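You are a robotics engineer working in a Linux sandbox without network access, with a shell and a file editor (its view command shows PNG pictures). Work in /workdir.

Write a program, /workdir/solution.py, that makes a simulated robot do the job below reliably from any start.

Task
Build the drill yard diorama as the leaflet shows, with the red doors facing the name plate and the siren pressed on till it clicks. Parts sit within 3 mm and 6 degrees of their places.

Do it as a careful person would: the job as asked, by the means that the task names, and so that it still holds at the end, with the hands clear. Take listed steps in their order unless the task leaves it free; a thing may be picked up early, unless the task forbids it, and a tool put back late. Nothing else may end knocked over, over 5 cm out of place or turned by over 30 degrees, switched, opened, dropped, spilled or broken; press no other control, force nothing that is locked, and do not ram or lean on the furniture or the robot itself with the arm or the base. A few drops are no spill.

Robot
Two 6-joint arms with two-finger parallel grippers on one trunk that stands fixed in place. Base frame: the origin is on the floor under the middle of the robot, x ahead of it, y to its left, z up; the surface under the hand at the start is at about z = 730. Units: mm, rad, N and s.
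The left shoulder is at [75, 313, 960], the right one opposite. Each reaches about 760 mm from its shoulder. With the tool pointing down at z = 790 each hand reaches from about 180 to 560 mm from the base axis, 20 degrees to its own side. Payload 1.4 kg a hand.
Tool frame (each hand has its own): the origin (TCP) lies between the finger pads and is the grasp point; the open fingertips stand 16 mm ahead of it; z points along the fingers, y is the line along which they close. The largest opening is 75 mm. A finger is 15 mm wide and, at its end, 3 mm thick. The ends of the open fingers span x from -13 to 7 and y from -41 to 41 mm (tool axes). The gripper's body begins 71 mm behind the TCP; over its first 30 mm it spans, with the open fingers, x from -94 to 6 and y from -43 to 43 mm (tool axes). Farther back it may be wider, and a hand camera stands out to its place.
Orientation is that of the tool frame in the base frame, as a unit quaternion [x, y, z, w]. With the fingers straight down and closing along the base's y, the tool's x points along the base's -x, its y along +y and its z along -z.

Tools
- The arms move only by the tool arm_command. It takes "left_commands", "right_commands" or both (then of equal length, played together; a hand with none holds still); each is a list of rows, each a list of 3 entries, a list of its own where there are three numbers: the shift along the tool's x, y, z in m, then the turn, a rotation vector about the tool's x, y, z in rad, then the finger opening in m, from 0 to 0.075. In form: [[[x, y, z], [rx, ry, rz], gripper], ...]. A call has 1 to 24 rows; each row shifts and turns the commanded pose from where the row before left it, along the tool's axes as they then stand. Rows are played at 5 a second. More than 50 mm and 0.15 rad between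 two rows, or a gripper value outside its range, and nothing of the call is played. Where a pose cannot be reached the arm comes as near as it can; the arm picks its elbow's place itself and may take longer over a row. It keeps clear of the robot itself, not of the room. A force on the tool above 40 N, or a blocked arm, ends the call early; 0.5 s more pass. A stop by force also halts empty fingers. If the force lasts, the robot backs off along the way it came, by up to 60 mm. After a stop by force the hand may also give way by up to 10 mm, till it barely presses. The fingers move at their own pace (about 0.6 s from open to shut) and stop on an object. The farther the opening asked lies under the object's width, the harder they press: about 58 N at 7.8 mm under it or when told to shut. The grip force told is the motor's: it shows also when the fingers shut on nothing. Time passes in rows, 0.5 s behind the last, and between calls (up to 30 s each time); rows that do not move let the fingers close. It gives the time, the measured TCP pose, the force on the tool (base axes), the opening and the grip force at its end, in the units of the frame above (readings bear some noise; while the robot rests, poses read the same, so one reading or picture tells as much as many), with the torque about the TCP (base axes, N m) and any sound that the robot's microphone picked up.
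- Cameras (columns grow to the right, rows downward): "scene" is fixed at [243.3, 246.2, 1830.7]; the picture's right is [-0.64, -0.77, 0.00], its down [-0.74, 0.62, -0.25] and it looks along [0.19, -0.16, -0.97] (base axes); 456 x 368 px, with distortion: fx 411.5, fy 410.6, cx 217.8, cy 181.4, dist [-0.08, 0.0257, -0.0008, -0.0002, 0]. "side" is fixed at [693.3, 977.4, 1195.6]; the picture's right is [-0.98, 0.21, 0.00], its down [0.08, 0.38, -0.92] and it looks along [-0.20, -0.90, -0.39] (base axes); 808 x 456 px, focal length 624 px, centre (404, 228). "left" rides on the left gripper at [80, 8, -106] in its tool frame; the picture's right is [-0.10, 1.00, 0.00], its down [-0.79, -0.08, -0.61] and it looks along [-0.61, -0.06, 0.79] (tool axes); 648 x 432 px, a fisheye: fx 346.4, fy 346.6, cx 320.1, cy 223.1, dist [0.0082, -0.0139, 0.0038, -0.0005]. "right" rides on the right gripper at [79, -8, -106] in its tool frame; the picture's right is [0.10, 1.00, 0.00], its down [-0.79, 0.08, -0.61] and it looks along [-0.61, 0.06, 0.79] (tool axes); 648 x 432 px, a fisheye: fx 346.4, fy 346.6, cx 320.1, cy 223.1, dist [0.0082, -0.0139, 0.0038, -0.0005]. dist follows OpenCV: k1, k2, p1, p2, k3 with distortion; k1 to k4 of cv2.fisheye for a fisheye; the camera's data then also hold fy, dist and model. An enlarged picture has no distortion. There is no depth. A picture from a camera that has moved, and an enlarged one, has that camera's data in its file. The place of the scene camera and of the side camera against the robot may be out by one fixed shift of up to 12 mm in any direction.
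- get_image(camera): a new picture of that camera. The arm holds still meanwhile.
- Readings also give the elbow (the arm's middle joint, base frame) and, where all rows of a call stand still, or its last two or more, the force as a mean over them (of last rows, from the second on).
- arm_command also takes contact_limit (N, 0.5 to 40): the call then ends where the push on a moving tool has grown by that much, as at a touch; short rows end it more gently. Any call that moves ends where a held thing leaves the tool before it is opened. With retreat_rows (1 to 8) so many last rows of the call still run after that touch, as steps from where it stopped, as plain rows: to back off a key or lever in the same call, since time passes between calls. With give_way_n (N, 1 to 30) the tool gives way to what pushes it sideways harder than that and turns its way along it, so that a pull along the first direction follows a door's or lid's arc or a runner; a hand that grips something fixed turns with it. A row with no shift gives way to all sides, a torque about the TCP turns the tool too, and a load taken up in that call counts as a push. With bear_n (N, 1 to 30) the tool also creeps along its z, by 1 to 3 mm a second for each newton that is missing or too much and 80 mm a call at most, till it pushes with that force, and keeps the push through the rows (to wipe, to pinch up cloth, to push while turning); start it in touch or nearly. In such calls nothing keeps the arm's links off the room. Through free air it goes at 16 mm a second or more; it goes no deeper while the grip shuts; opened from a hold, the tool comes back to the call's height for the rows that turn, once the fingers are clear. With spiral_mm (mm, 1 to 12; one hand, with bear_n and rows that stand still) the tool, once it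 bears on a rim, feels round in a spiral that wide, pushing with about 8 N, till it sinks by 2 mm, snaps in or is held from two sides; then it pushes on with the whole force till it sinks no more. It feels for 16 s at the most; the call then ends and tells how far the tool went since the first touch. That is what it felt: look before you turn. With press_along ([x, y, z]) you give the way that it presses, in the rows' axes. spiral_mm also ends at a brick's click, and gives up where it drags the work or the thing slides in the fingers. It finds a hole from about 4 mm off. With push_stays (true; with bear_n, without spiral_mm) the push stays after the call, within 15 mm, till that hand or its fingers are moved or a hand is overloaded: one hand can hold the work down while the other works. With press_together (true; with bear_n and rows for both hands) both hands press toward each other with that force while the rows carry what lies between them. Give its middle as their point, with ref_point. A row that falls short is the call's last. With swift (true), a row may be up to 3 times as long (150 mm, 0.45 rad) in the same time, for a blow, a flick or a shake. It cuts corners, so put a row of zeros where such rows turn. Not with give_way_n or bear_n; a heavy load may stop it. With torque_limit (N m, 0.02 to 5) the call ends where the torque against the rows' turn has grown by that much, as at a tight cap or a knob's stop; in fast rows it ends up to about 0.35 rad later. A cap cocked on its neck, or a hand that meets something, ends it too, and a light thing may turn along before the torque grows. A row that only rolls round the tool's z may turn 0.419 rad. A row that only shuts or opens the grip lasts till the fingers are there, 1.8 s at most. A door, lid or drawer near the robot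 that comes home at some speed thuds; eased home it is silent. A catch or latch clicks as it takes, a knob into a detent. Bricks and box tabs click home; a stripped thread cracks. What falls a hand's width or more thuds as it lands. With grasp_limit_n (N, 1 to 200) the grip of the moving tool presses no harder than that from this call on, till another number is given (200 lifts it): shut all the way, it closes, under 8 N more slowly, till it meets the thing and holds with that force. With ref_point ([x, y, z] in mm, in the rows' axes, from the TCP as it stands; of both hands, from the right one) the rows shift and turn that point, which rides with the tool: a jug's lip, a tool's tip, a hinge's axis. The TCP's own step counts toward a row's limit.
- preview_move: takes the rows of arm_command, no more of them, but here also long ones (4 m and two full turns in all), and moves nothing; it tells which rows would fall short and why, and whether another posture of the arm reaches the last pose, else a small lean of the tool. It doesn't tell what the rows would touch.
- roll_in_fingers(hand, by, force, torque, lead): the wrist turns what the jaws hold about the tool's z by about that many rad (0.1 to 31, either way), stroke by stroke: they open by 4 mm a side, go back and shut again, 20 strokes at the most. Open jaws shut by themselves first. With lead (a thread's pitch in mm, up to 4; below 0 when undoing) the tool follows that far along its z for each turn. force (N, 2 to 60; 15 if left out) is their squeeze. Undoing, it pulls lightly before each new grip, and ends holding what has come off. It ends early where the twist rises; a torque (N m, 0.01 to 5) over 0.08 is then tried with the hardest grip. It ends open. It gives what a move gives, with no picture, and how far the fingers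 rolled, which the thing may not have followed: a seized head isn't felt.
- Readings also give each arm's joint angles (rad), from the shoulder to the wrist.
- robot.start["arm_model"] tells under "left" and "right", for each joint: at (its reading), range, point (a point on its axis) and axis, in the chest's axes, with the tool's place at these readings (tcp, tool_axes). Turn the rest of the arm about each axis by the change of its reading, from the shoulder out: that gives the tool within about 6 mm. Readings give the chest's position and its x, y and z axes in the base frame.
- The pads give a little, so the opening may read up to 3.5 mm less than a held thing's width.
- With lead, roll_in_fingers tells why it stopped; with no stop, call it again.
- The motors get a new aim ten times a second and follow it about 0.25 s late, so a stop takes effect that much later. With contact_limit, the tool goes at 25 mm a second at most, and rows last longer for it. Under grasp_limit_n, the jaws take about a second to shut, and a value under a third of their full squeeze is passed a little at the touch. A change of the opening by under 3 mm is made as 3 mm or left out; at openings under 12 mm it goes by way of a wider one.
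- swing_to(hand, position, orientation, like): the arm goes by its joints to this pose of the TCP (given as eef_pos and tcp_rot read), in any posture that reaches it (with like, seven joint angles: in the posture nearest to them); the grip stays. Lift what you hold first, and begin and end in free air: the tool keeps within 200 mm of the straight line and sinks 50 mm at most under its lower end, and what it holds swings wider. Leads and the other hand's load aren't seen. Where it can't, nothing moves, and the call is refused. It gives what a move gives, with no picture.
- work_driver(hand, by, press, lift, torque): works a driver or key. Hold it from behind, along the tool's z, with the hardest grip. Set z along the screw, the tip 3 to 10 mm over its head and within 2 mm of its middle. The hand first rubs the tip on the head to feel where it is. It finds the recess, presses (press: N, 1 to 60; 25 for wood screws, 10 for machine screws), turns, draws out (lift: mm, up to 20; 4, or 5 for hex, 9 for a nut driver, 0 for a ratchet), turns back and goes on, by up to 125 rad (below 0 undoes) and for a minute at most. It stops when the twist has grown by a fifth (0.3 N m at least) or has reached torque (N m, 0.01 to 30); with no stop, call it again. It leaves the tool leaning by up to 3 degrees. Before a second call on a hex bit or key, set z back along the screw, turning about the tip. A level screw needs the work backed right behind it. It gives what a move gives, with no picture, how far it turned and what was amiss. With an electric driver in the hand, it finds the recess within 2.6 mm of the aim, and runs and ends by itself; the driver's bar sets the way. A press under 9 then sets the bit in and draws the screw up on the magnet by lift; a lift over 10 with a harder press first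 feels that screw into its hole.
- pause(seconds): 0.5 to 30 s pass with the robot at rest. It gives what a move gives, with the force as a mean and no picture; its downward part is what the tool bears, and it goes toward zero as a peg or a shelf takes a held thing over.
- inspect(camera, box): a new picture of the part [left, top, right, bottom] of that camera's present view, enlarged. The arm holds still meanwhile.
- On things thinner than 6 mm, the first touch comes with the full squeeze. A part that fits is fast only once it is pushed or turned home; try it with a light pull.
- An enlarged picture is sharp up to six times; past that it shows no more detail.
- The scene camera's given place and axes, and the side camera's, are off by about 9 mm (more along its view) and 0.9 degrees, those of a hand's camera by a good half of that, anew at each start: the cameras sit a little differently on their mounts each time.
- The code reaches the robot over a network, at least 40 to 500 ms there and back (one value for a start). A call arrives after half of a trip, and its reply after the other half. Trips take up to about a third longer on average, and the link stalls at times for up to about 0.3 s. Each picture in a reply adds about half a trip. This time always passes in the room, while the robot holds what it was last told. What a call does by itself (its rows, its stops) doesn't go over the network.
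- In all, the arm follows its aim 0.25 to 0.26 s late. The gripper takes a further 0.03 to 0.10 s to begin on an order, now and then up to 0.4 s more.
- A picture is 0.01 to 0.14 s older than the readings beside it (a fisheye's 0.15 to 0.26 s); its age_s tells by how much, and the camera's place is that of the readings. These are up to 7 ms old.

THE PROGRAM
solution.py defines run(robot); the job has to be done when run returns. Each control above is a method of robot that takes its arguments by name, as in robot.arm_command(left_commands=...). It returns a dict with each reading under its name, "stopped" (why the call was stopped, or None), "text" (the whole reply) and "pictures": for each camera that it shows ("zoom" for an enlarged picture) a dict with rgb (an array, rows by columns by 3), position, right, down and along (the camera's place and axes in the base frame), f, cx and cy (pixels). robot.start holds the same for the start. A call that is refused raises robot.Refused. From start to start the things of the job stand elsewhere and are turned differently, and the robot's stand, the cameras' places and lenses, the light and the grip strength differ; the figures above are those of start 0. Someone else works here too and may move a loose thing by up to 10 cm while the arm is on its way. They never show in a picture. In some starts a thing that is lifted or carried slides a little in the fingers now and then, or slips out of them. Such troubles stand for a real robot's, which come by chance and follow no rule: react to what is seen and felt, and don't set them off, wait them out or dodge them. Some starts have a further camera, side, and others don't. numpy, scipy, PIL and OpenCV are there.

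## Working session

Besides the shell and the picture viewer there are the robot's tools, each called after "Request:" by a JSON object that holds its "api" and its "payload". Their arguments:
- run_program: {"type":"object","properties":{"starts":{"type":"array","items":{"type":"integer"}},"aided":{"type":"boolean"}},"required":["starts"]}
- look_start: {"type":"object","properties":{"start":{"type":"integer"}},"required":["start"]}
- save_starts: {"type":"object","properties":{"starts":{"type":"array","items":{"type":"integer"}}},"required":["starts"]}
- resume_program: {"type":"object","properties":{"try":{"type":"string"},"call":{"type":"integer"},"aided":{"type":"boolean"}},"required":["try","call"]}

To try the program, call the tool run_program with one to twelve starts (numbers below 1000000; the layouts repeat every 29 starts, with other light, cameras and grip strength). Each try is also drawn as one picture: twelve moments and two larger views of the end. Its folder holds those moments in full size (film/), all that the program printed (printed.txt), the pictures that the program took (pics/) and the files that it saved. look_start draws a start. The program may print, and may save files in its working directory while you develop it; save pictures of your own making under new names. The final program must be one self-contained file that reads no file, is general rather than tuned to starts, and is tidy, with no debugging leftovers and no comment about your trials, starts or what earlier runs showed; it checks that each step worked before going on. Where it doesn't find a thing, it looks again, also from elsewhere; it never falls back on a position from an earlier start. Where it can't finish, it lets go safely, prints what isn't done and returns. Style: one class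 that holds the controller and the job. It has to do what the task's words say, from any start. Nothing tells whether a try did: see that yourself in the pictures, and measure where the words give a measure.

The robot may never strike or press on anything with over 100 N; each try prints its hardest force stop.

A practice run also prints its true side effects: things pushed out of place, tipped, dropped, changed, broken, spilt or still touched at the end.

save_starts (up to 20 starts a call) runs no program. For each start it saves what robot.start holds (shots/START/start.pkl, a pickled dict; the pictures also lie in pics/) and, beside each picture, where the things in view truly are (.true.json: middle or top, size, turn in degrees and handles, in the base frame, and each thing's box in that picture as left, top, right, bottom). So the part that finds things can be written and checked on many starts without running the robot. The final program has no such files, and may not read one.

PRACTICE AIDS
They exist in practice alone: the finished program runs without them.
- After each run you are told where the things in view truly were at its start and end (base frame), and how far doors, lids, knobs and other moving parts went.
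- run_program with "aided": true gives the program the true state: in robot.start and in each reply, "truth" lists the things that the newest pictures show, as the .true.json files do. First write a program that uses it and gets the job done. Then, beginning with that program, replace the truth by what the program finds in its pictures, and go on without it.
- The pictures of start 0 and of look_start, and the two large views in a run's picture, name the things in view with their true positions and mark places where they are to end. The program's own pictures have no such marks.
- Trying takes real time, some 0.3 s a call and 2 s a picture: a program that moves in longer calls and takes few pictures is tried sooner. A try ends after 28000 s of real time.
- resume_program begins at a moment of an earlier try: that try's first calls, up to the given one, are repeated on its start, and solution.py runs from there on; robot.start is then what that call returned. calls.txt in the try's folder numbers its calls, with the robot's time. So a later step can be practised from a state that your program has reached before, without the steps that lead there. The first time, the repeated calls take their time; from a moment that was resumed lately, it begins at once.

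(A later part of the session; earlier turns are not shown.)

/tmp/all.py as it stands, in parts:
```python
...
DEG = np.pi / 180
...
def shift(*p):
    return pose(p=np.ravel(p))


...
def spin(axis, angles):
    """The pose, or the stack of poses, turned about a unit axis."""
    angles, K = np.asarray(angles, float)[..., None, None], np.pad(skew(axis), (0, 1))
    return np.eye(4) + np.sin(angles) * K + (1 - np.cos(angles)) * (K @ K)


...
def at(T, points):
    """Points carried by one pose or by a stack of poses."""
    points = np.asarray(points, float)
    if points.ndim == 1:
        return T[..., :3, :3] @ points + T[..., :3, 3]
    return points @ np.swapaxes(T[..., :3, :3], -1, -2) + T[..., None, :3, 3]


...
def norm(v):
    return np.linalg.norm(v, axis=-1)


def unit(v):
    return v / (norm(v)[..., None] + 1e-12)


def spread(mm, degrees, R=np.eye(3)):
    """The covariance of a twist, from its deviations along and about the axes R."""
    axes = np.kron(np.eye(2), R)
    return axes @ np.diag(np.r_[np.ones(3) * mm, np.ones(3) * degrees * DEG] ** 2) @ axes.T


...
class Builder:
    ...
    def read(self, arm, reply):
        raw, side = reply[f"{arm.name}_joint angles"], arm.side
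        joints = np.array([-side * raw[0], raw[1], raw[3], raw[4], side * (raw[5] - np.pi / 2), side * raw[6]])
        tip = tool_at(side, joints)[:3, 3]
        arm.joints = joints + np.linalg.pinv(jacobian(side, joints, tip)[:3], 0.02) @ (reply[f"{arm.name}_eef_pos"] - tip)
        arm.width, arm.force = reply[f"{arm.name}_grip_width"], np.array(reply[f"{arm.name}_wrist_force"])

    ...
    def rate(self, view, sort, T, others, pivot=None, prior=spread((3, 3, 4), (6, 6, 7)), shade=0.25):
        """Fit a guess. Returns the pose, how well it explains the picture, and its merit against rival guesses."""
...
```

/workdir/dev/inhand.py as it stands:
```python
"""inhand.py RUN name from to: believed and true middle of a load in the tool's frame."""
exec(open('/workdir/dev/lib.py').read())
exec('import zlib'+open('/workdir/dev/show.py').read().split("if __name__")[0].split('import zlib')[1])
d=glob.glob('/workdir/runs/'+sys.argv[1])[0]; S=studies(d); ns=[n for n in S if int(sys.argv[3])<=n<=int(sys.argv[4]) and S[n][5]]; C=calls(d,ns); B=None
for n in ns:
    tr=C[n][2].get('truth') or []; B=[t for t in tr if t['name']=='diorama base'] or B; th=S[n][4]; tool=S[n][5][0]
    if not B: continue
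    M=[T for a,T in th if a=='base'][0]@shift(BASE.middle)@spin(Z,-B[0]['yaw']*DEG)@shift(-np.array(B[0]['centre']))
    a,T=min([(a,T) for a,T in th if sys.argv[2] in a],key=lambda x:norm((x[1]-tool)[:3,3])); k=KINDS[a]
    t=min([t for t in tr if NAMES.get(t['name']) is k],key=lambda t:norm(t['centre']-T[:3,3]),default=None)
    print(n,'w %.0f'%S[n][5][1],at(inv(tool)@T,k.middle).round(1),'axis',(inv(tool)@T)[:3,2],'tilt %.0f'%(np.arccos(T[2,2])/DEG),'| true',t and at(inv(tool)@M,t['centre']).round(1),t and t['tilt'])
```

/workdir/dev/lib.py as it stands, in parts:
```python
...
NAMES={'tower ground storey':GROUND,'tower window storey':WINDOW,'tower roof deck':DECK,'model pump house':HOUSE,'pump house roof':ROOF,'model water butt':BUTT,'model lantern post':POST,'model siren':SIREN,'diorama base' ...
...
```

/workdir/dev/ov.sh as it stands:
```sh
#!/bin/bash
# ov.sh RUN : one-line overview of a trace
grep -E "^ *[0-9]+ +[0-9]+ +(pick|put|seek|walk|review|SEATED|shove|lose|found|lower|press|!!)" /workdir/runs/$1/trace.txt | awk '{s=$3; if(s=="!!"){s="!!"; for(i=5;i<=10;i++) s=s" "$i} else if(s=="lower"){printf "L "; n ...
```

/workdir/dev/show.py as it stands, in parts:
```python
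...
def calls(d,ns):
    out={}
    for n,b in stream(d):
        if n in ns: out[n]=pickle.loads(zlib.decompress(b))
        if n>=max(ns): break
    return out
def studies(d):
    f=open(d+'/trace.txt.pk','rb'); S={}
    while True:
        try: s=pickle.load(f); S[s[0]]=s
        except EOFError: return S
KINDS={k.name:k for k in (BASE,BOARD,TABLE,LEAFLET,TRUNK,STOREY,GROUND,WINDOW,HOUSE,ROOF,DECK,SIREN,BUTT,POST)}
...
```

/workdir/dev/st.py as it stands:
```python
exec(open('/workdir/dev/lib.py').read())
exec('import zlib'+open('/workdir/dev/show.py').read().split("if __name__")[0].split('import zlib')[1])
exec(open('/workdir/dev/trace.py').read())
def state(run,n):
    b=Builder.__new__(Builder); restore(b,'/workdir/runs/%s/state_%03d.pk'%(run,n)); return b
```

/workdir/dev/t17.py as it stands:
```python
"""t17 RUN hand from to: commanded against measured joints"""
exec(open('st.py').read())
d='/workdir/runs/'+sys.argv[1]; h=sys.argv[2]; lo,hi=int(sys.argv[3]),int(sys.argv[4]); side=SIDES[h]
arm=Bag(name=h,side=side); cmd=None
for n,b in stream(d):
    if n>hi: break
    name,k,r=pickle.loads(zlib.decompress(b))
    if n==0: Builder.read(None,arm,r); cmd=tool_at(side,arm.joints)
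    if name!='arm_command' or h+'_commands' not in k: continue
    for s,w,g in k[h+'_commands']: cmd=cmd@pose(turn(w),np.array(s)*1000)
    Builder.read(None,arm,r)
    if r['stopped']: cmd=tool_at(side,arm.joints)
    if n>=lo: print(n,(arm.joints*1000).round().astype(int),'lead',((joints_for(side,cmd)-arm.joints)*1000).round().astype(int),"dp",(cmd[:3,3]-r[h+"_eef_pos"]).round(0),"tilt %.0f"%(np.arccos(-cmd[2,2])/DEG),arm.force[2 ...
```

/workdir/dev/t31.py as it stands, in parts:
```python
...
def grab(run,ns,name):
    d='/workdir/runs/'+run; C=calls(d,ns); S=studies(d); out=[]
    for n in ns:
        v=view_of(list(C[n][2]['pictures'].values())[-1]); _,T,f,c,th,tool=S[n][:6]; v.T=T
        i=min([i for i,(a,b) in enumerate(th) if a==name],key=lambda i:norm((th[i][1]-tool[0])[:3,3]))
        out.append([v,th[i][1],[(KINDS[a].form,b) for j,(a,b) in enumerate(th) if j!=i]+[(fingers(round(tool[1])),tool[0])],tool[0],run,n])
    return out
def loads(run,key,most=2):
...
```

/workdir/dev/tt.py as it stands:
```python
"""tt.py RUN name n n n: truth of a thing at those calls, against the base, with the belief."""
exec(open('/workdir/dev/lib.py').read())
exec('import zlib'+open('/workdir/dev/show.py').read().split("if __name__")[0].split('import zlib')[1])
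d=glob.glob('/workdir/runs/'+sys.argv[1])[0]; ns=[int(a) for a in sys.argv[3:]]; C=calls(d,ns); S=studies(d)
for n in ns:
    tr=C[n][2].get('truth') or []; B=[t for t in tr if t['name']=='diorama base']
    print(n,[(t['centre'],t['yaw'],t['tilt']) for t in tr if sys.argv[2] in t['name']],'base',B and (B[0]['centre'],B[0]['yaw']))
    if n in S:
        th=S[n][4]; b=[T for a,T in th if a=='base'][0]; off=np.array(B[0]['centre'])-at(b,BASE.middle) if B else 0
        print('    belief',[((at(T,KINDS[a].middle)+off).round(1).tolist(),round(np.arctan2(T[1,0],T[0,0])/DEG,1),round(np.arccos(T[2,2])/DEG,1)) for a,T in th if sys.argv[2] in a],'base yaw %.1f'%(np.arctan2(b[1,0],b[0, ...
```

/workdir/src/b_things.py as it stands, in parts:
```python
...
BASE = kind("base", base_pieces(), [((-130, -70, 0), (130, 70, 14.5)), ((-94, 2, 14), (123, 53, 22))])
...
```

Request:
{"api": "run_program", "payload": {"starts": [4,1,21,28], "aided": true}}

```text
start 4: the program ran to its end; ended at 696 s after 432 calls; force stops 0; side effects: none; picture: runs/020_start4/film.png
truly, at the start (base frame, mm): tower ground storey middle [343.0, 222.0, 768.0], turned -92.0 degrees; tower window storey middle [639.0, 161.0, 765.0], turned -114.0 degrees; tower window storey middle [609.0, 420.0, 768.0], turned 111.0 degrees; tower roof deck middle [380.0, 459.0, 754.0], turned 61.0 degrees; model pump house middle [482.0, -301.0, 763.0], turned 6.0 degrees; pump house roof middle [413.0, -99.0, 752.0], turned 58.0 degrees; model water butt middle [348.0, -208.0, 758.0], turned 165.0 degrees; model lantern post middle [492.0, -217.0, 787.0], turned -90.0 degrees; model lantern post middle [552.0, -217.0, 787.0], turned -90.0 degrees; model siren middle [285.0, -104.0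, 740.0], turned -89.0 degrees; diorama base middle [462.0, 103.0, 750.0], turned -90.0 degrees; diorama project board middle [462.0, 103.0, 739.0], turned -90.0 degrees
truly, at the end (base frame, mm): tower ground storey middle [486.0, 175.0, 782.0], turned -90.0 degrees; tower window storey middle [486.0, 175.0, 832.0], turned -90.0 degrees; tower window storey middle [485.0, 175.0, 882.0], turned 90.0 degrees; tower roof deck middle [485.0, 175.0, 918.0], turned 90.0 degrees; model pump house middle [488.0, 75.0, 781.0], turned -90.0 degrees; pump house roof middle [487.0, 75.0, 814.0], turned 90.0 degrees; model water butt middle [496.0, -1.0, 772.0], turned 177.0 degrees; model lantern post middle [416.0, 211.0, 792.0], turned -28.0 degrees; model lantern post middle [416.0, -5.0, 792.0], turned 133.0 degrees; model siren middle [485.0, 175.0, 936.0], turned -103.0 degrees
The diorama is built.
done 10 real 2404 cpu 136 sim 696

start 1: the program ran to its end; ended at 340 s after 366 calls; force stops 0; side effects: water butt is still touched; picture: runs/020_start1/film.png
truly, at the start (base frame, mm): tower ground storey middle [257.0, 185.0, 768.0], turned 71.0 degrees; tower window storey middle [561.0, 152.0, 768.0], turned -160.0 degrees; tower window storey middle [495.0, 482.0, 768.0], turned 134.0 degrees; tower roof deck middle [323.0, 388.0, 754.0], turned 29.0 degrees; model pump house middle [569.0, -72.0, 767.0], turned 81.0 degrees; pump house roof middle [332.0, -140.0, 752.0], turned 157.0 degrees; model water butt middle [347.0, -303.0, 744.0], turned -180.0 degrees; model lantern post middle [442.0, -217.0, 787.0], turned -90.0 degrees; model lantern post middle [502.0, -217.0, 787.0], turned -90.0 degrees; model siren middle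 [292.0, -56.0, 748.0], turned 154.0 degrees; diorama base middle [412.0, 103.0, 750.0], turned -90.0 degrees; diorama project board middle [412.0, 103.0, 739.0], turned -90.0 degrees; diorama leaflet middle [728.0, 52.0, 863.0], turned -90.0 degrees
truly, at the end (base frame, mm): tower ground storey middle [258.0, 185.0, 768.0], turned 71.0 degrees; tower window storey middle [562.0, 152.0, 768.0], turned -160.0 degrees; tower window storey middle [496.0, 482.0, 768.0], turned 134.0 degrees; tower roof deck middle [324.0, 388.0, 754.0], turned 29.0 degrees; model pump house middle [570.0, -72.0, 767.0], turned 81.0 degrees; pump house roof middle [333.0, -140.0, 752.0], turned 157.0 degrees; model water butt middle [494.0, 75.0, 897.0], turned -128.0 degrees; model lantern post middle [443.0, -217.0, 787.0], turned -90.0 degrees; model lantern post middle [503.0, -217.0, 787.0], turned -90.0 degrees; model siren middle [293.0, -56.0, 748.0], turned 154.0 degrees; diorama base middle [414.0, 104.0, 750.0], turned -90.0 degrees; diorama project board middle [413.0, 103.0, 739.0], turned -90.0 degrees; diorama leaflet middle [728.0, 52.0, 863.0], turned -90.0 degrees
Setback: the water butt does not go into its place
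Setback: the left arm has no free way
Setback: the left arm has no free way
Setback: the water butt does not go into its place
Setback: the left arm does not reach that far
Setback: the left arm does not reach that far
Setback: the left arm does not reach that far
Setback: the left arm does not reach that far
Setback: the left arm does not reach that far
rec.Cap: setbacks
done 0 real 1796 cpu 67 sim 339

start 21: the program ran to its end; ended at 452 s after 237 calls; force stops 0; side effects: none; picture: runs/020_start21/film.png
truly, at the start (base frame, mm): tower ground storey middle [332.0, 129.0, 768.0], turned 115.0 degrees; tower window storey middle [650.0, -16.0, 764.0], turned -7.0 degrees; tower window storey middle [579.0, 392.0, 768.0], turned -147.0 degrees; tower roof deck middle [360.0, 307.0, 754.0], turned -46.0 degrees; model pump house middle [607.0, -135.0, 767.0], turned 115.0 degrees; pump house roof middle [330.0, -84.0, 752.0], turned 72.0 degrees; model water butt middle [390.0, -326.0, 758.0], turned -111.0 degrees; model lantern post middle [492.0, -267.0, 787.0], turned -90.0 degrees; model lantern post middle [552.0, -267.0, 787.0], turned -90.0 degrees; model siren middle [288.0, -172.0, 739.0], turned -140.0 degrees; diorama base middle [462.0, 53.0, 750.0], turned -90.0 degrees; diorama project board middle [462.0, 53.0, 739.0], turned -90.0 degrees
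truly, at the end (base frame, mm): tower ground storey middle [486.0, 125.0, 782.0], turned -90.0 degrees; tower window storey middle [387.0, -171.0, 768.0], turned -8.0 degrees; tower window storey middle [579.0, 392.0, 768.0], turned -147.0 degrees; tower roof deck middle [360.0, 307.0, 754.0], turned -46.0 degrees; model pump house middle [488.0, 25.0, 781.0], turned -90.0 degrees; pump house roof middle [489.0, 25.0, 814.0], turned 90.0 degrees; model water butt middle [496.0, -51.0, 772.0], turned -50.0 degrees; model lantern post middle [492.0, -267.0, 787.0], turned -90.0 degrees; model lantern post middle [552.0, -267.0, 787.0], turned -90.0 degrees; model siren middle [288.0, -172.0, 739.0], turned -140.0 degrees; diorama base middle [462.0, 53.0, 750.0], turned -90.0 degrees; diorama project board middle [462.0, 53.0, 739.0], turned -90.0 degrees; diorama leaflet middle [779.0, 54.0, 863.0], turned -90.0 degrees
Setback: the pump house is nowhere to be seen
Setback: the pump house is nowhere to be seen
Setback: the pump house is nowhere to be seen
Setback: the pump house is nowhere to be seen
Setback: the pump house is nowhere to be seen
Setback: the pump house is nowhere to be seen
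Setback: the pump house is nowhere to be seen
Setback: the pump house is nowhere to be seen
Setback: the pump house is nowhere to be seen
rec.Cap: setbacks
done 2 real 1302 cpu 62 sim 451

start 28: the program ran to its end; ended at 473 s after 375 calls; force stops 0; side effects: none; picture: runs/020_start28/film.png
truly, at the start (base frame, mm): tower ground storey middle [412.0, 303.0, 768.0], turned -90.0 degrees; tower window storey middle [636.0, 338.0, 765.0], turned 177.0 degrees; tower window storey middle [621.0, 181.0, 768.0], turned -126.0 degrees; tower roof deck middle [319.0, 332.0, 754.0], turned -140.0 degrees; model pump house middle [644.0, -36.0, 763.0], turned -85.0 degrees; pump house roof middle [298.0, 12.0, 752.0], turned 106.0 degrees; model water butt middle [382.0, -215.0, 758.0], turned -168.0 degrees; model lantern post middle [492.0, -217.0, 787.0], turned -90.0 degrees; model lantern post middle [552.0, -217.0, 787.0], turned -90.0 degrees; model siren middle [314.0, -111.0, 748.0], turned 69.0 degrees; diorama base middle [462.0, 103.0, 750.0], turned -90.0 degrees; diorama project board middle [462.0, 103.0, 739.0], turned -90.0 degrees
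truly, at the end (base frame, mm): tower ground storey middle [486.0, 175.0, 782.0], turned -90.0 degrees; tower window storey middle [486.0, 175.0, 882.0], turned 179.0 degrees; tower window storey middle [486.0, 175.0, 832.0], turned 179.0 degrees; tower roof deck middle [486.0, 175.0, 918.0], turned -91.0 degrees; model pump house middle [488.0, 75.0, 781.0], turned -90.0 degrees; pump house roof middle [487.0, 76.0, 814.0], turned 90.0 degrees; model water butt middle [496.0, -1.0, 772.0], turned 71.0 degrees; model lantern post middle [416.0, 211.0, 792.0], turned -60.0 degrees; model lantern post middle [416.0, -5.0, 792.0], turned 148.0 degrees; model siren middle [486.0, 175.0, 936.0], turned -4.0 degrees
The diorama is built.
done 10 real 1750 cpu 74 sim 472
```

```bash
cd /workdir; for s in 4 1 21 28; do ./dev/ov.sh 020_start$s; done; awk '$1>=26 && $1<=75' runs/020_start1/trace.txt | cut -c1-170 | grep -v " see " | head -60; cd dev; python3 inhand.py 020_start1 water 30 70 | cut -c1-120
```

```text
0:seek_base  12:found ('water 25:pick water put37 L OK@88 | 57:pick pump put65 L 75:pick pump put84 L OK@168 | 104:pick roof put113 L OK@202 | 127:pick ground put135 L OK@236 | 153:pick window put163 L OK@272 | 177:pick window put185 L OK@305 | 199:pick roof put206 L L OK@346 | 226:pick siren put241 L L 270:pick siren put281 L 305:pick siren put316 L 331:press left OK@561 | 345:pick lantern put355 L OK@610 | 375:pick lantern put387 L OK@675 | 422:review  OK@688 | OK@688 | OK@688 | OK@688 | OK@688 | 
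0:seek_base  11:found ('water 24:pick water put35 L L L L L L L 158:!! water butt does not go into put159 L 176:pick water put188 188:!! left arm has no free way') put189 189:!! left arm has no free way') put190 L L L L L L L 361:!! water butt does not go into 362:!! left arm does not reach that 363:!! left arm does not reach that 364:!! left arm does not reach that 365:!! left arm does not reach that 366:!! left arm does not reach that 
0:seek_base  12:found ('pump 25:seek water 37:found ('water 37:pick water put46 L OK@104 | 63:pick pump put72 L 82:pick pump put90 L OK@184 | 105:pick roof put115 L OK@223 | 127:pick ground put134 L OK@257 | 147:pick window 159:lose roof 165:seek roof 169:lose pump 169:found ('roof', 169:seek pump 201:seek pump 
0:seek_base  12:found ('water 25:pick water put34 L L OK@77 | 63:pick pump put74 L L L OK@141 | 112:pick roof put121 L OK@172 | 135:pick ground put143 L OK@200 | 157:pick window put166 L OK@229 | 178:pick window put188 L OK@258 | 202:pick roof put210 L OK@288 | 226:pick siren put236 L 254:press left OK@334 | 268:pick lantern put278 L 301:pick lantern put313 L OK@415 | 335:pick lantern put345 L OK@454 | 365:review  OK@466 | OK@466 | OK@466 | OK@466 | OK@466 | 
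 27    56   reconsider right water butt
 30    59     miss [-0.4  2.1  0.8] [ 0.6  0.1 -0.1] 1.8 step [ 0  0  0  3 11  0]
 31    61     miss [-0.7  0.1  0.1] [-0.1  0.2 -0.1] 0.6 step [0 0 0 0 0 9]
 32    63   grip 0 -> 28.5
 35    65     load 0.27 [-0.1 -0.2 12.4] axis [-100    0   -1] anchor [ 0.   0.  13.1]
 35    65  put right water butt
 35    65   plan_put right water butt
 35    65     -> board [ 282.2 -215.9  748.8] tilt 0
 38    71     load 0.29 [-0.1 -0.3 12.5] axis [-100    0    0] anchor [-0.1 -0.2 12.4]
 38    71   aim right 
 41    73      load 0.30 [-0.1 -0.3 12.5] axis [-100    0    0] anchor [-0.1 -0.2 12.4]
 41    73      miss [ 0.6 -0.1 -0.3] [-0.  -0.   0.1] 0.5 step [ 0  0  0 -3  0  0]
 41    73   lower right 
 42    76      F [-0.3 -1.1 10.1] [ 301.8 -224.6  766.2]
 44    76      load 0.30 [-0.1 -0.3 12.3] axis [-100    0    1] anchor [-0.1 -0.2 12.4]
 44    76      misfit [3.9 1.  5.8] 1.3d
 44    76      miss [-4.3 -0.8 -7.5] [-0.6 -1.1  0.1] 10.9 step [  0   0  42 -56   0   0]
 45    78      F [ 1.9 -0.9 10.6] [ 302.2 -224.2  766.3]
 47    78      load 0.31 [-0.1 -0.3 12.4] axis [-100    0    2] anchor [-0.1 -0.2 12.4]
 47    78      misfit [3.8 1.  5.6] 1.3d
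 47    78      miss [-4.2 -0.8 -7.2] [-0.6 -1.1  0. ] 10.5 step [  0   0  41 -55   0   0]
 48    80      F [ 1.5 -1.5 10.2] [ 301.5 -224.1  765.9]
 50    80      load 0.31 [-0.2 -0.3 12.3] axis [-100    0    3] anchor [-0.1 -0.2 12.4]
 50    80      misfit [3.6 1.1 5.4] 1.3d
 50    80   aim right 
 53    82      load 0.31 [-0.2 -0.3 12.4] axis [-100    0    4] anchor [-0.1 -0.2 12.4]
 53    82      miss [ 0.6 -0.2 -0.1] [-0.3 -0.5  0.1] 0.5 step [ 0  0  0 -2 -2  0]
 53    82   lower right 
 54    84      F [-0.6 -0.6 11.8] [ 301.2 -224.1  765.9]
 56    84      load 0.31 [-0.2 -0.3 12.3] axis [-100    0    4] anchor [-0.1 -0.2 12.4]
 56    84      misfit [3.6 1.2 5.5] 1.3d
 56    84      miss [-4.1 -1.  -7.1] [-0.7 -1.1  0.2] 10.4 step [  0   0  40 -56   0   4]
 57    86      F [ 1.3 -0.7  9.7] [ 301.5 -224.4  765.8]
 59    86      load 0.32 [-0.2 -0.3 12.2] axis [-100    0    5] anchor [-0.1 -0.2 12.4]
 59    86      misfit [3.4 0.9 5.4] 1.3d
 59    86      miss [-3.9 -0.7 -7. ] [-0.6 -1.1 -0.3] 10.1 step [  0   0  41 -56   0  -3]
 60    89      F [ 1.6  0.3 10.9] [ 301.  -224.6  765.6]
 62    89      load 0.31 [-0.2 -0.3 12.2] axis [-100    0    6] anchor [-0.1 -0.2 12.4]
 62    89      misfit [3.2 0.8 5.4] 1.3d
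 62    89   aim right 
 65    90      load 0.31 [-1.2 -0.2 13.6] axis [-100    0    7] anchor [-1.2 -0.2 14.1]
 65    90      miss [0.  2.  1.3] [-0.1 -0.1 -0.2] 1.3 step [  6  -5   0   3   0 -10]
 65    90   lower right 
 66    93      F [-0.6 -1.3  9.3] [ 300.2 -225.8  765.4]
 68    93      load 0.31 [-1.2 -0.2 13.5] axis [-100    0    8] anchor [-1.2 -0.2 14.1]
 68    93      misfit [ 4.  -1.   4.2] 1.3d
 68    93      miss [-4.6  1.3 -5.7] [-0.6 -1.1 -0.2] 9.3 step [ 21  21   0   0 -21 -22]
 69    95      F [-1.9 -2.3  8.7] [ 301.  -224.9  765.5]
 71    95      load 0.31 [-1.2 -0.2 13.5] axis [-100    0    9] anchor [-1.2 -0.2 14.1]
 71    95      misfit [ 4.2 -0.4  4.3] 1.2d
 71    95      miss [-4.9  0.7 -5.7] [-0.6 -1.   0.1] 9.5 step [ 19  22   0   0 -20 -16]
 72    97      F [ 0.1 -1.5  9.1] [ 301.  -224.6  765.5]
 74    97      load 0.31 [-1.2 -0.2 13.5] axis [-100    0   10] anchor [-1.2 -0.2 14.1]
 74    97      misfit [ 4.2 -0.2  4.4] 1.2d
 74    97   aim right 
30 w 50 [ 2.6 -0.4 12.2] axis [-1.   -0.    0.01] tilt 91 | true [-0.6  0.3 18.5] 90
34 w 28 [ 0.  -0.  13.1] axis [-1.   -0.   -0.01] tilt 91 | true [-3.4 -0.2 19.1] 90
35 w 28 [-0.1 -0.2 12.4] axis [-1.    0.   -0.01] tilt 91 | true [-3.4 -0.3 19. ] 90
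37 w 28 [-0.1 -0.2 12.4] axis [-1.    0.   -0.01] tilt 90 | true [-4.9  1.  18.3] 89
38 w 28 [-0.1 -0.3 12.5] axis [-1.  0. -0.] tilt 90 | true [-4.8  0.7 18.2] 89
40 w 28 [-0.1 -0.3 12.5] axis [-1.  0. -0.] tilt 90 | true [-3.7  0.2 17.7] 89
41 w 28 [-0.1 -0.3 12.5] axis [-1.  0. -0.] tilt 90 | true [-3.7  0.1 17.7] 89
43 w 28 [-0.1 -0.3 12.5] axis [-1.  0. -0.] tilt 91 | true [-4.1  0.6 17.2] 90
44 w 28 [-0.1 -0.3 12.3] axis [-1.    0.    0.01] tilt 91 | true [-4.1  0.5 17.2] 90
46 w 28 [-0.1 -0.3 12.3] axis [-1.    0.    0.01] tilt 91 | true [-4.1  0.6 17. ] 90
47 w 28 [-0.1 -0.3 12.4] axis [-1.    0.    0.02] tilt 91 | true [-4.1  0.5 17.1] 90
49 w 28 [-0.1 -0.3 12.4] axis [-1.    0.    0.02] tilt 90 | true [-4.2  0.6 16.8] 90
50 w 28 [-0.2 -0.3 12.3] axis [-1.    0.    0.03] tilt 91 | true [-4.2  0.6 16.9] 90
52 w 28 [-0.2 -0.3 12.3] axis [-1.    0.    0.03] tilt 90 | true [-3.6  0.2 17.2] 89
53 w 28 [-0.2 -0.3 12.4] axis [-1.    0.    0.04] tilt 91 | true [-3.6  0.1 17.3] 89
55 w 28 [-0.2 -0.3 12.4] axis [-1.    0.    0.04] tilt 91 | true [-4.2  0.6 16.8] 90
56 w 28 [-0.2 -0.3 12.3] axis [-1.    0.    0.04] tilt 91 | true [-4.2  0.5 16.9] 90
58 w 28 [-0.2 -0.3 12.3] axis [-1.    0.    0.04] tilt 91 | true [-4.1  0.8 17.8] 90
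59 w 28 [-0.2 -0.3 12.2] axis [-1.    0.    0.05] tilt 91 | true [-4.1  0.7 17.8] 90
61 w 28 [-0.2 -0.3 12.2] axis [-1.    0.    0.05] tilt 91 | true [-3.2  0.4 17.7] 90
62 w 28 [-0.2 -0.3 12.2] axis [-1.    0.    0.06] tilt 91 | true [-3.2  0.3 17.8] 90
64 w 28 [-0.2 -0.3 12.2] axis [-1.    0.    0.06] tilt 90 | true [-3.8  0.2 17.2] 89
65 w 28 [-1.2 -0.2 13.6] axis [-1.    0.    0.07] tilt 90 | true [-3.9  0.1 17.3] 89
67 w 28 [-1.2 -0.2 13.6] axis [-1.    0.    0.07] tilt 90 | true [-3.5  0.1 17.7] 90
68 w 28 [-1.2 -0.2 13.5] axis [-1.    0.    0.08] tilt 91 | true [-3.5  0.  17.8] 90
70 w 28 [-1.2 -0.2 13.5] axis [-1.    0.    0.08] tilt 91 | true [-3.   0.6 16.8] 90
```

```bash
cd /workdir/dev && grep -E "^ *(2[4-9]|3[0-5]) " ../runs/020_start1/trace.txt | cut -c1-170 | head; grep found ../runs/020_start1/trace.txt | head -1 | cut -c1-200; python3 tt.py 020_start1 water 12 27 30 | cut -c1-120; cat > t35.py <<'E'
"""distance of a held round part: belief and free fit against the truth"""
exec(open('t31.py').read().split('if __name__')[0])
class B(Builder):
    def __init__(s): pass
b=B()
key,name=dict(w=('water','water butt'),s=('siren','siren'),l=('lantern','lantern post'))[sys.argv[1]]
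for run in sys.argv[2:]:
    ns=loads(run,key,3)[:6]
    if not ns: continue
    d='/workdir/runs/'+run; S=studies(d); C=calls(d,ns+[n-1 for n in ns]); out=[]
    for v,T,o,tool,_,n in grab(run,ns,name):
        k=KINDS[name]; tr=(C[n][2].get('truth') or [])+(C[n-1][2].get('truth') or [])
        Bs=[t for t in tr if t['name']=='diorama base']; t=min([t for t in tr if NAMES.get(t['name']) is k],key=lambda t:norm(t['centre']-T[:3,3]),default=None)
        c=at(T,k.middle); ray=unit(c-v.T[:3,3]); P=spread(.8,2); P[:3,:3]+=np.outer(ray,ray)*64
        f=b.rate(v,k,T,o,c,P,1.1); f=b.rate(v,k,f.T,o,c,P,1.1); e=ray@(at(f.T,k.middle)-c)
        tt=None
        if Bs and t and norm(c[:2]-Bs[0]['centre'][:2])<170:
            M=[U for a,U in S[n][4] if a=='base'][0]@shift(BASE.middle)@spin(Z,-Bs[0]['yaw']*DEG)@shift(-np.array(Bs[0]['centre'])); tt=ray@(at(M,t['centre'])-c)
        out.append('%d fit%+.1f'%(n,e)+(' true%+.1f'%tt if tt is not None else ''))
    print(run[-8:],' | '.join(out),flush=True)
E
R="018_start8 018_start12 019_start0 019_start3 019_start9 020_start1 020_start4 020_start21 020_start28"; (python3 t35.py w $R > /tmp/a.txt &); python3 t35.py s $R; echo; python3 t35.py l $R; echo; cat /tmp/a.txt
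```

```text
 24    44   see right base 0.57/205 1.5mm 0.4d; NO pump h 0.73/42 0.2mm 0.1d; storey 0.64/62 2.5mm 0.1d
 24    44  pick water butt water butt
 24    44   plan_pick water butt water butt 
 24    44     -> right at [ 355.2 -282.   742.7] pinch [ 0.  0. 19.] tilt 2 
 27    56   see right board 0.64/242 4.2mm 0.7d; water  0.64/238 2.2mm 1.3d
 27    56   reconsider right water butt
 30    59   see right board 0.65/241 3.5mm 0.4d; water  0.62/235 1.7mm 0.3d; NO lanter 0.71/17 0.2mm 0.1d
 30    59     miss [-0.4  2.1  0.8] [ 0.6  0.1 -0.1] 1.8 step [ 0  0  0  3 11  0]
 31    61     miss [-0.7  0.1  0.1] [-0.1  0.2 -0.1] 0.6 step [0 0 0 0 0 9]
 32    63   grip 0 -> 28.5
 11     6    found ('water butt', [349, -306, 746], 0.02) ('pump house', [570, -74, 770], 1.0) ('roof', [333, -143, 753], 1.0) ('storey', [259, 183, 770], 1.0) ('storey', [562, 149, 770], 1.0) ('store
12 [([347.0, -303.0, 744.0], -180.0, 90)] base ([412.0, 103.0, 750.0], -90.0)
27 [([347.0, -303.0, 744.0], -180.0, 90)] base ([412.0, 103.0, 750.0], -90.0)
    belief [([348.3, -301.1, 749.4], np.float64(0.7), np.float64(90.3))] base yaw -89.8
30 [([347.0, -303.0, 744.0], -180.0, 90)] base ([412.0, 103.0, 750.0], -90.0)
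    belief [([347.6, -300.0, 750.0], np.float64(0.6), np.float64(90.6))] base yaw -89.8
8_start8 305 fit+5.2 | 308 fit+1.7 true+0.2 | 312 fit+0.2 | 336 fit+2.4 | 339 fit+1.2 true-0.9 | 342 fit+2.0 true-0.3
_start12 196 fit+1.3 | 199 fit+0.6 true-1.4 | 202 fit+0.2 true-1.5
9_start9 241 fit-3.1 | 245 fit-2.5 true-0.0 | 248 fit-2.7 true-0.9
0_start4 241 fit+3.6 | 244 fit+2.7 | 247 fit+2.9 | 281 fit+0.6 | 285 fit-0.9 | 288 fit-1.6
_start28 236 fit-0.1 | 239 fit+0.5 true-1.2 | 242 fit+0.1 true+0.6

8_start8 370 fit-0.0 | 375 fit+0.5 true+1.6 | 378 fit+0.1 true+0.7 | 409 fit-0.1 | 412 fit-0.8 true-0.5 | 415 fit-1.5 true-1.4
_start12 243 fit-0.9 | 248 fit-0.8 true-0.3 | 251 fit-1.2 true-0.3 | 289 fit-3.8 | 292 fit+2.9 true+3.0 | 295 fit+3.0 true+2.8
9_start9 279 fit-0.7 | 284 fit-0.7 true-0.4 | 287 fit-1.2 true-0.6 | 415 fit+0.1 | 418 fit+0.7 true+1.1 | 421 fit+0.0 true+0.5
0_start4 355 fit+0.7 | 359 fit+0.2 true-0.4 | 362 fit-0.3 true-0.1 | 387 fit+1.1 | 391 fit+0.9 true+1.3 | 394 fit+0.8 true+1.5
_start28 278 fit-4.2 | 282 fit-4.0 true-6.1 | 285 fit-2.4 true-7.9 | 313 fit+1.0 true+0.5 | 316 fit+1.1 true+1.3 | 319 fit+0.8 true+0.7

8_start8 35 fit+2.7 | 38 fit+2.7 | 41 fit+2.6 | 60 fit+0.2 | 63 fit-1.3 true-1.7 | 66 fit-1.4 true-1.9
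_start12 38 fit+0.2 | 41 fit+0.3 true+0.0 | 44 fit+0.2 true-0.5
9_start0 34 fit+0.8 | 38 fit+1.0 true+0.4 | 41 fit-0.1 true-0.5
9_start3 36 fit+0.6 | 40 fit-2.1 true-4.8 | 43 fit-1.2 true-5.0 | 98 fit+1.0 true-1.9 | 102 fit-0.1 true-1.5 | 105 fit-0.7 true-2.2
9_start9 34 fit+0.2 | 37 fit+0.2 true-0.8 | 40 fit+0.3 true-0.4
0_start1 35 fit+6.2 | 38 fit+6.2 | 41 fit+6.4 | 188 fit+0.7 | 193 fit-0.0 true+0.3 | 196 fit-0.0 true-0.3
0_start4 37 fit+1.5 | 40 fit+1.7 true+1.2 | 43 fit+1.8 true+1.0
_start21 46 fit+0.2 | 49 fit+0.1 true+0.4 | 52 fit+0.1 true-0.1
_start28 34 fit+0.5 | 37 fit+0.6 true-0.2 | 40 fit+0.6 true+0.4
```

```bash
cd /workdir && awk '$1>=156 && $1<=222' runs/020_start1/trace.txt | cut -c1-170 | grep -v " see " | head -75; awk '$1>=360' runs/020_start1/trace.txt | cut -c1-170 | head -14; cd dev; python3 inhand.py 020_start1 water 193 215 | cut -c1-120;  python3 tt.py 020_start1 water 199 205 208 211 | cut -c1-120
```

```text
156   157      F [-3.2  0.2 11.4] [ 300.  -226.   756.9]
158   157      load 0.17 [-2.  -0.1  7.7] axis [-94   1  35] anchor [-1.8 -0.2  7.7]
158   157      misfit [ 3.8 -1.6  3.8] 1.1d
158   157   !! RuntimeError('the water butt does not go into its place')
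158   157  withdraw left
158   157  withdraw right
159   159  put right water butt
159   159   plan_put right water butt
159   159     -> board [ 298.1 -244.7  748.3] tilt 20
162   168     load 0.19 [-2.  -0.1  7.8] axis [-94   1  34] anchor [-1.8 -0.2  7.7]
162   168   aim right 
165   170      load 0.18 [-2.  -0.1  7.9] axis [-94   1  34] anchor [-1.8 -0.2  7.7]
165   170      miss [-3.3  3.9  0.1] [1.  0.  0.2] 2.7 step [ 5  0  0  9 18  0]
168   172      load 0.19 [-2.  -0.1  7.9] axis [-94   1  34] anchor [-1.8 -0.2  7.7]
168   172      miss [0.1 2.1 0.4] [ 0.7  0.  -0.2] 1.2 step [ 0  0  0  0 11 -2]
168   172   lower right 
169   174      F [-2.   0.3  9.7] [ 300.2 -232.7  756.7]
171   174      load 0.19 [-2.  -0.1  7.7] axis [-94   1  34] anchor [-1.8 -0.2  7.7]
171   174      misfit [ 1.6 -0.6  0. ] 0.7d
171   174   release right board
173   177    grip 50 -> 49.6
175   179    reconsider right water butt
176   179  pick water butt water butt
176   179   plan_pick water butt water butt 
176   179     -> left at [ 300.7 -245.   749.2] pinch [ 0.  0. 25.] tilt 38 
180   192   reconsider left water butt
183   195     miss [-0.7 -2.3  1.7] [-1.1 -0.  -0.2] 2.2 step [  0   0   0  -9 -10   0]
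184   197     miss [-0.9  1.1 -1. ] [-0.2 -0.1  0.1] 1.3 step [0 0 0 6 0 3]
185   199   grip 0 -> 28.2
188   201     load 0.19 [-2.8  0.2 15.9] axis [ 79   0 -61] anchor [-2.1  0.  16.7]
188   201  put left water butt
188   201   plan_put left water butt
188   201     -> base [451.4   2.  746.1] tilt 52
188   201   !! RuntimeError('the left arm has no free way')
188   201  withdraw left
189   203  withdraw right
189   203  put left water butt
189   203   plan_put left water butt
189   203     -> base [451.4   2.  746.1] tilt 52
189   203   !! RuntimeError('the left arm has no free way')
189   203  withdraw left
190   205  withdraw right
190   205  put left water butt
190   205   plan_put left water butt
190   205     -> base [451.4   2.  746.1] tilt 52
193   210     load 0.25 [-2.9  0.2 16. ] axis [ 79   0 -62] anchor [-2.8  0.2 15.9]
193   210   aim left 
196   212      load 0.25 [-3.   0.2 16. ] axis [ 79   0 -62] anchor [-2.8  0.2 15.9]
196   212      miss [0.4 4.3 0.8] [ 0.9  0.1 -0. ] 5.8 step [ 0  7  0 10 24  0]
199   214      load 0.23 [-2.9  0.2 16. ] axis [ 79   0 -62] anchor [-2.8  0.2 15.9]
199   214      miss [-0.5  2.9 -1.6] [ 0.2  0.6 -0. ] 3.0 step [ 0  7  0  6 10  3]
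202   216      load 0.20 [-2.7 -0.1 15.3] axis [ 83   2 -56] anchor [-2.8  0.2 15.9]
202   216      miss [ 2.2  0.9 -1.4] [ 0.6 -3.3 -0. ] 4.1 step [ -6  24   0 -30  55  14]
205   219      load 0.19 [-2.8  0.2 15.7] axis [ 80   0 -60] anchor [-2.8  0.2 15.9]
205   219      miss [-0.3  0.  -3.8] [-0.9  3.   0. ] 3.6 step [  9 -12   0  11 -52 -16]
208   221      load 0.20 [-3.   0.2 15.7] axis [ 81   0 -58] anchor [-2.8  0.2 15.9]
208   221      miss [ 4.2 -1.6  3.8] [-0.4 -1.6  0. ] 4.7 step [  0   0   0 -23  26  -3]
211   223      load 0.19 [-3.1 -0.1 15.5] axis [ 83   3 -56] anchor [-2.8  0.2 15.9]
211   223      miss [2.1 0.9 1. ] [-0.4 -2.7  0. ] 3.4 step [  0   7   0 -16  25  15]
214   226      load 0.20 [-3.  -0.2 15.4] axis [ 83   3 -55] anchor [-2.8  0.2 15.9]
214   226      miss [ 2.3  0.8 -1. ] [-0.9 -2.1  0. ] 3.7 step [  0  12   0 -23  26  15]
214   226   lower left 
215   228      F [-3.1  1.3  5.7] [441.3  -7.4 791.7]
217   228      load 0.19 [-3.1 -0.1 15.6] axis [ 83   2 -56] anchor [-2.8  0.2 15.9]
217   228      misfit [-0.9 -3.2 14.1] 1.4d
217   228   aim left 
220   230      load 0.20 [-3.   0.1 15.8] axis [ 80   1 -60] anchor [-2.8  0.2 15.9]
220   230      miss [ 0.7  1.1 -3.2] [-1.1  2.8  0. ] 3.3 step [ 12 -13   0  13 -51 -14]
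360   332    see left base 0.51/206 0.3mm 0.1d
361   332    see left base 0.35/141 0.1mm 0.0d
361   332      load 0.20 [-3.   0.2 15.9] axis [ 80   0 -61] anchor [-2.8  0.2 15.9]
361   332      misfit [ 1.7 -3.5 13.6] 2.1d
361   332   !! RuntimeError('the water butt does not go into its place')
361   332  withdraw left
362   334  withdraw right
362   334  set_down left
362   334   !! RuntimeError('the left arm does not reach that far')
362   334  withdraw left
363   336  withdraw right
363   336  set_down left
363   336   !! RuntimeError('the left arm does not reach that far')
363   336  withdraw left
193 w 28 [-2.9  0.2 16. ] axis [ 0.79  0.   -0.62] tilt 1 | true [-3.1  0.1 16.2] 1
195 w 28 [-2.9  0.2 16. ] axis [ 0.79  0.   -0.62] tilt 1 | true [-2.7 -0.8 15.6] 1
196 w 28 [-3.   0.2 16. ] axis [ 0.79 -0.   -0.62] tilt 1 | true [-2.9 -0.8 15.5] 1
198 w 28 [-3.   0.2 16. ] axis [ 0.79 -0.   -0.62] tilt 1 | true [-3.1 -0.6 15.9] 1
199 w 28 [-2.9  0.2 16. ] axis [ 0.79  0.   -0.62] tilt 0 | true [-3.1 -0.5 15.9] 1
201 w 28 [-2.9  0.2 16. ] axis [ 0.79  0.   -0.62] tilt 0 | true [-3.3 -0.6 16. ] 1
202 w 28 [-2.7 -0.1 15.3] axis [ 0.83  0.02 -0.56] tilt 4 | true [-3.3 -0.5 16. ] 1
204 w 28 [-2.7 -0.1 15.3] axis [ 0.83  0.02 -0.56] tilt 1 | true [-2.9 -1.  16. ] 4
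205 w 28 [-2.8  0.2 15.7] axis [ 0.8 -0.  -0.6] tilt 3 | true [-3.2 -0.1 15.6] 4
207 w 28 [-2.8  0.2 15.7] axis [ 0.8 -0.  -0.6] tilt 1 | true [-3.7 -0.3 15.9] 2
208 w 28 [-3.   0.2 15.7] axis [ 0.81 -0.   -0.58] tilt 2 | true [-3.7 -0.3 15.9] 2
210 w 28 [-3.   0.2 15.7] axis [ 0.81 -0.   -0.58] tilt 0 | true [-3.2 -0.9 16.1] 2
211 w 28 [-3.1 -0.1 15.5] axis [ 0.83  0.03 -0.56] tilt 3 | true [-3.3 -0.8 16.1] 2
213 w 28 [-3.1 -0.1 15.5] axis [ 0.83  0.03 -0.56] tilt 2 | true [-2.9 -0.8 16.4] 3
214 w 28 [-3.  -0.2 15.4] axis [ 0.83  0.03 -0.55] tilt 2 | true [-2.9 -0.7 16.4] 3
199 [([447.0, -5.0, 786.0], -136.0, 1)] base ([412.0, 103.0, 750.0], -90.0)
    belief [([447.9, -5.5, 785.9], np.float64(120.0), np.float64(0.4))] base yaw -89.8
205 [([446.0, -3.0, 788.0], -136.0, 4)] base ([412.0, 103.0, 750.0], -90.0)
    belief [([447.0, -3.0, 788.1], np.float64(120.3), np.float64(2.9))] base yaw -89.8
208 [([443.0, -1.0, 780.0], -136.0, 2)] base ([412.0, 103.0, 750.0], -90.0)
    belief [([443.9, -1.2, 780.5], np.float64(120.0), np.float64(1.9))] base yaw -89.8
211 [([446.0, -3.0, 783.0], -136.0, 2)] base ([412.0, 103.0, 750.0], -90.0)
    belief [([446.5, -3.7, 783.4], np.float64(119.8), np.float64(3.0))] base yaw -89.8
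```

```bash
cd /workdir/dev && python3 t17.py 020_start1 left 190 236 | cut -c1-130; awk '$1>=220 && $1<=300' ../runs/020_start1/trace.txt | grep -E "misfit| F " | cut -c1-150 | head -20;  python3 show.py 020_start1 216 217 cols=2 w=700; ls ../runs/020_start1/film
```

```text
190 [-1078   869  1209   445  -327  -394] lead [ -1 -28 -19  12  -1   0] dp [ 2. -5. 21.] tilt 41 -0.8 
191 [-1016  1051  1380   690   881 -1621] lead [  3  20   9 -19  21 -12] dp [ 1.  4. -7.] tilt 52 0.4 
194 [-1010  1067  1363   661   895 -1635] lead [  8  20 -11 -14  19 -17] dp [ 5.  2. -3.] tilt 52 -0.3 
197 [-1011  1067  1365   663   910 -1637] lead [ 2 28 -2 18 25  0] dp [-1.  7. -8.] tilt 54 -0.1 
200 [-1011  1070  1364   674   913 -1634] lead [ 1 29 -1 10 27 11] dp [-2.  7. -9.] tilt 54 0.3 
203 [-1022  1088  1364   657   972 -1614] lead [  0  34  -1 -26  20   5] dp [ -0.   3. -11.] tilt 57 4.2 
206 [-1014  1082  1367   679   925 -1632] lead [  9 -30  -4  -3 -12 -15] dp [ 6. -3. 12.] tilt 52 -0.1 
209 [-1015  1084  1366   653   942 -1637] lead [  4   0   0 -22  29 -13] dp [ 5. -0.  5.] tilt 56 0.8 
212 [-1018  1088  1366   652   958 -1628] lead [  7  33  -1 -38  34  15] dp [ 3.  5. -9.] tilt 57 3.3 
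215 [-1021  1093  1362   657   970 -1628] lead [  7  48   3 -22   1   0] dp [ -1.   8. -21.] tilt 56 5.7 
218 [-1021  1076  1391   618   977 -1632] lead [ 13 -15  15 -48  28 -17] dp [8. 2. 9.] tilt 58 2.6 
221 [-1012  1070  1392   620   935 -1644] lead [ 14 -26  -1   2 -14 -17] dp [ 6.  1. 10.] tilt 53 0.1 
224 [-1012  1070  1392   618   935 -1651] lead [  7   5  -1 -17  37 -12] dp [5. 2. 4.] tilt 56 -0.1 
227 [-1012  1069  1393   616   936 -1653] lead [ 7  5 -2  7 36  1] dp [3. 5. 4.] tilt 56 -0.1 
230 [-1013  1071  1394   615   940 -1653] lead [  8  35  -1 -14  45  -1] dp [ 3.  8. -8.] tilt 56 1.8 
233 [-1017  1074  1395   612   954 -1653] lead [ 11  36  -1 -13  43   0] dp [ 3.  9. -9.] tilt 57 3.1 
236 [-1023  1078  1395   609   978 -1649] lead [ 13  40  -1 -34  35  11] dp [  4.   8. -12.] tilt 58 4.6 
236   242      F [-4.6  0.1  4.6] [441.4  -8.1 793.4]
239   245      F [-2.5 -0.6  6.5] [440.8  -9.1 794. ]
241   245      misfit [ 0.9 -4.6 16.7] 4.0d
248   251      F [-3.9  0.3  3.4] [441.5  -6.3 791.5]
251   254      F [-5.2  1.4  6.3] [440.   -6.6 794.9]
254   256      F [-6.4  0.4  7.5] [439.8  -7.  794.9]
257   258      F [-6.9  0.4  9.6] [439.9  -7.4 794.7]
260   260      F [-7.5  1.9 11.3] [440.3  -7.5 794.5]
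263   263      F [-6.7 -0.7 12.5] [439.5  -8.4 795.6]
265   263      misfit [-2.  -3.4 18.1] 3.0d
266   265      F [-6.1 -1.2  5.6] [441.3  -7.  795.8]
269   268      F [-4.2 -2.3  3.2] [442.6  -5.7 788.9]
272   270      F [-3.6 -0.9  3.4] [441.9  -6.  788.3]
275   272      F [-6.5  0.2  8.2] [441.7  -6.  790. ]
281   276      F [-4.1 -1.4  3.5] [442.6  -5.3 787.5]
284   278      F [-6.2  0.   9.4] [439.5  -6.8 795.4]
287   281      F [-6.8 -1.  12.5] [438.8  -8.4 797.4]
289   281      misfit [-1.1 -4.1 20.3] 4.5d
290   283      F [-5.8 -3.3  5. ] [442.7  -6.2 792.8]
293   285      F [-6.  -2.1  8.1] [441.4  -6.9 790.7]
00_0s.png
01_7s.png
02_39s.png
03_65s.png
04_84s.png
05_110s.png
06_130s.png
07_168s.png
08_203s.png
09_238s.png
10_297s.png
11_340s.png
```

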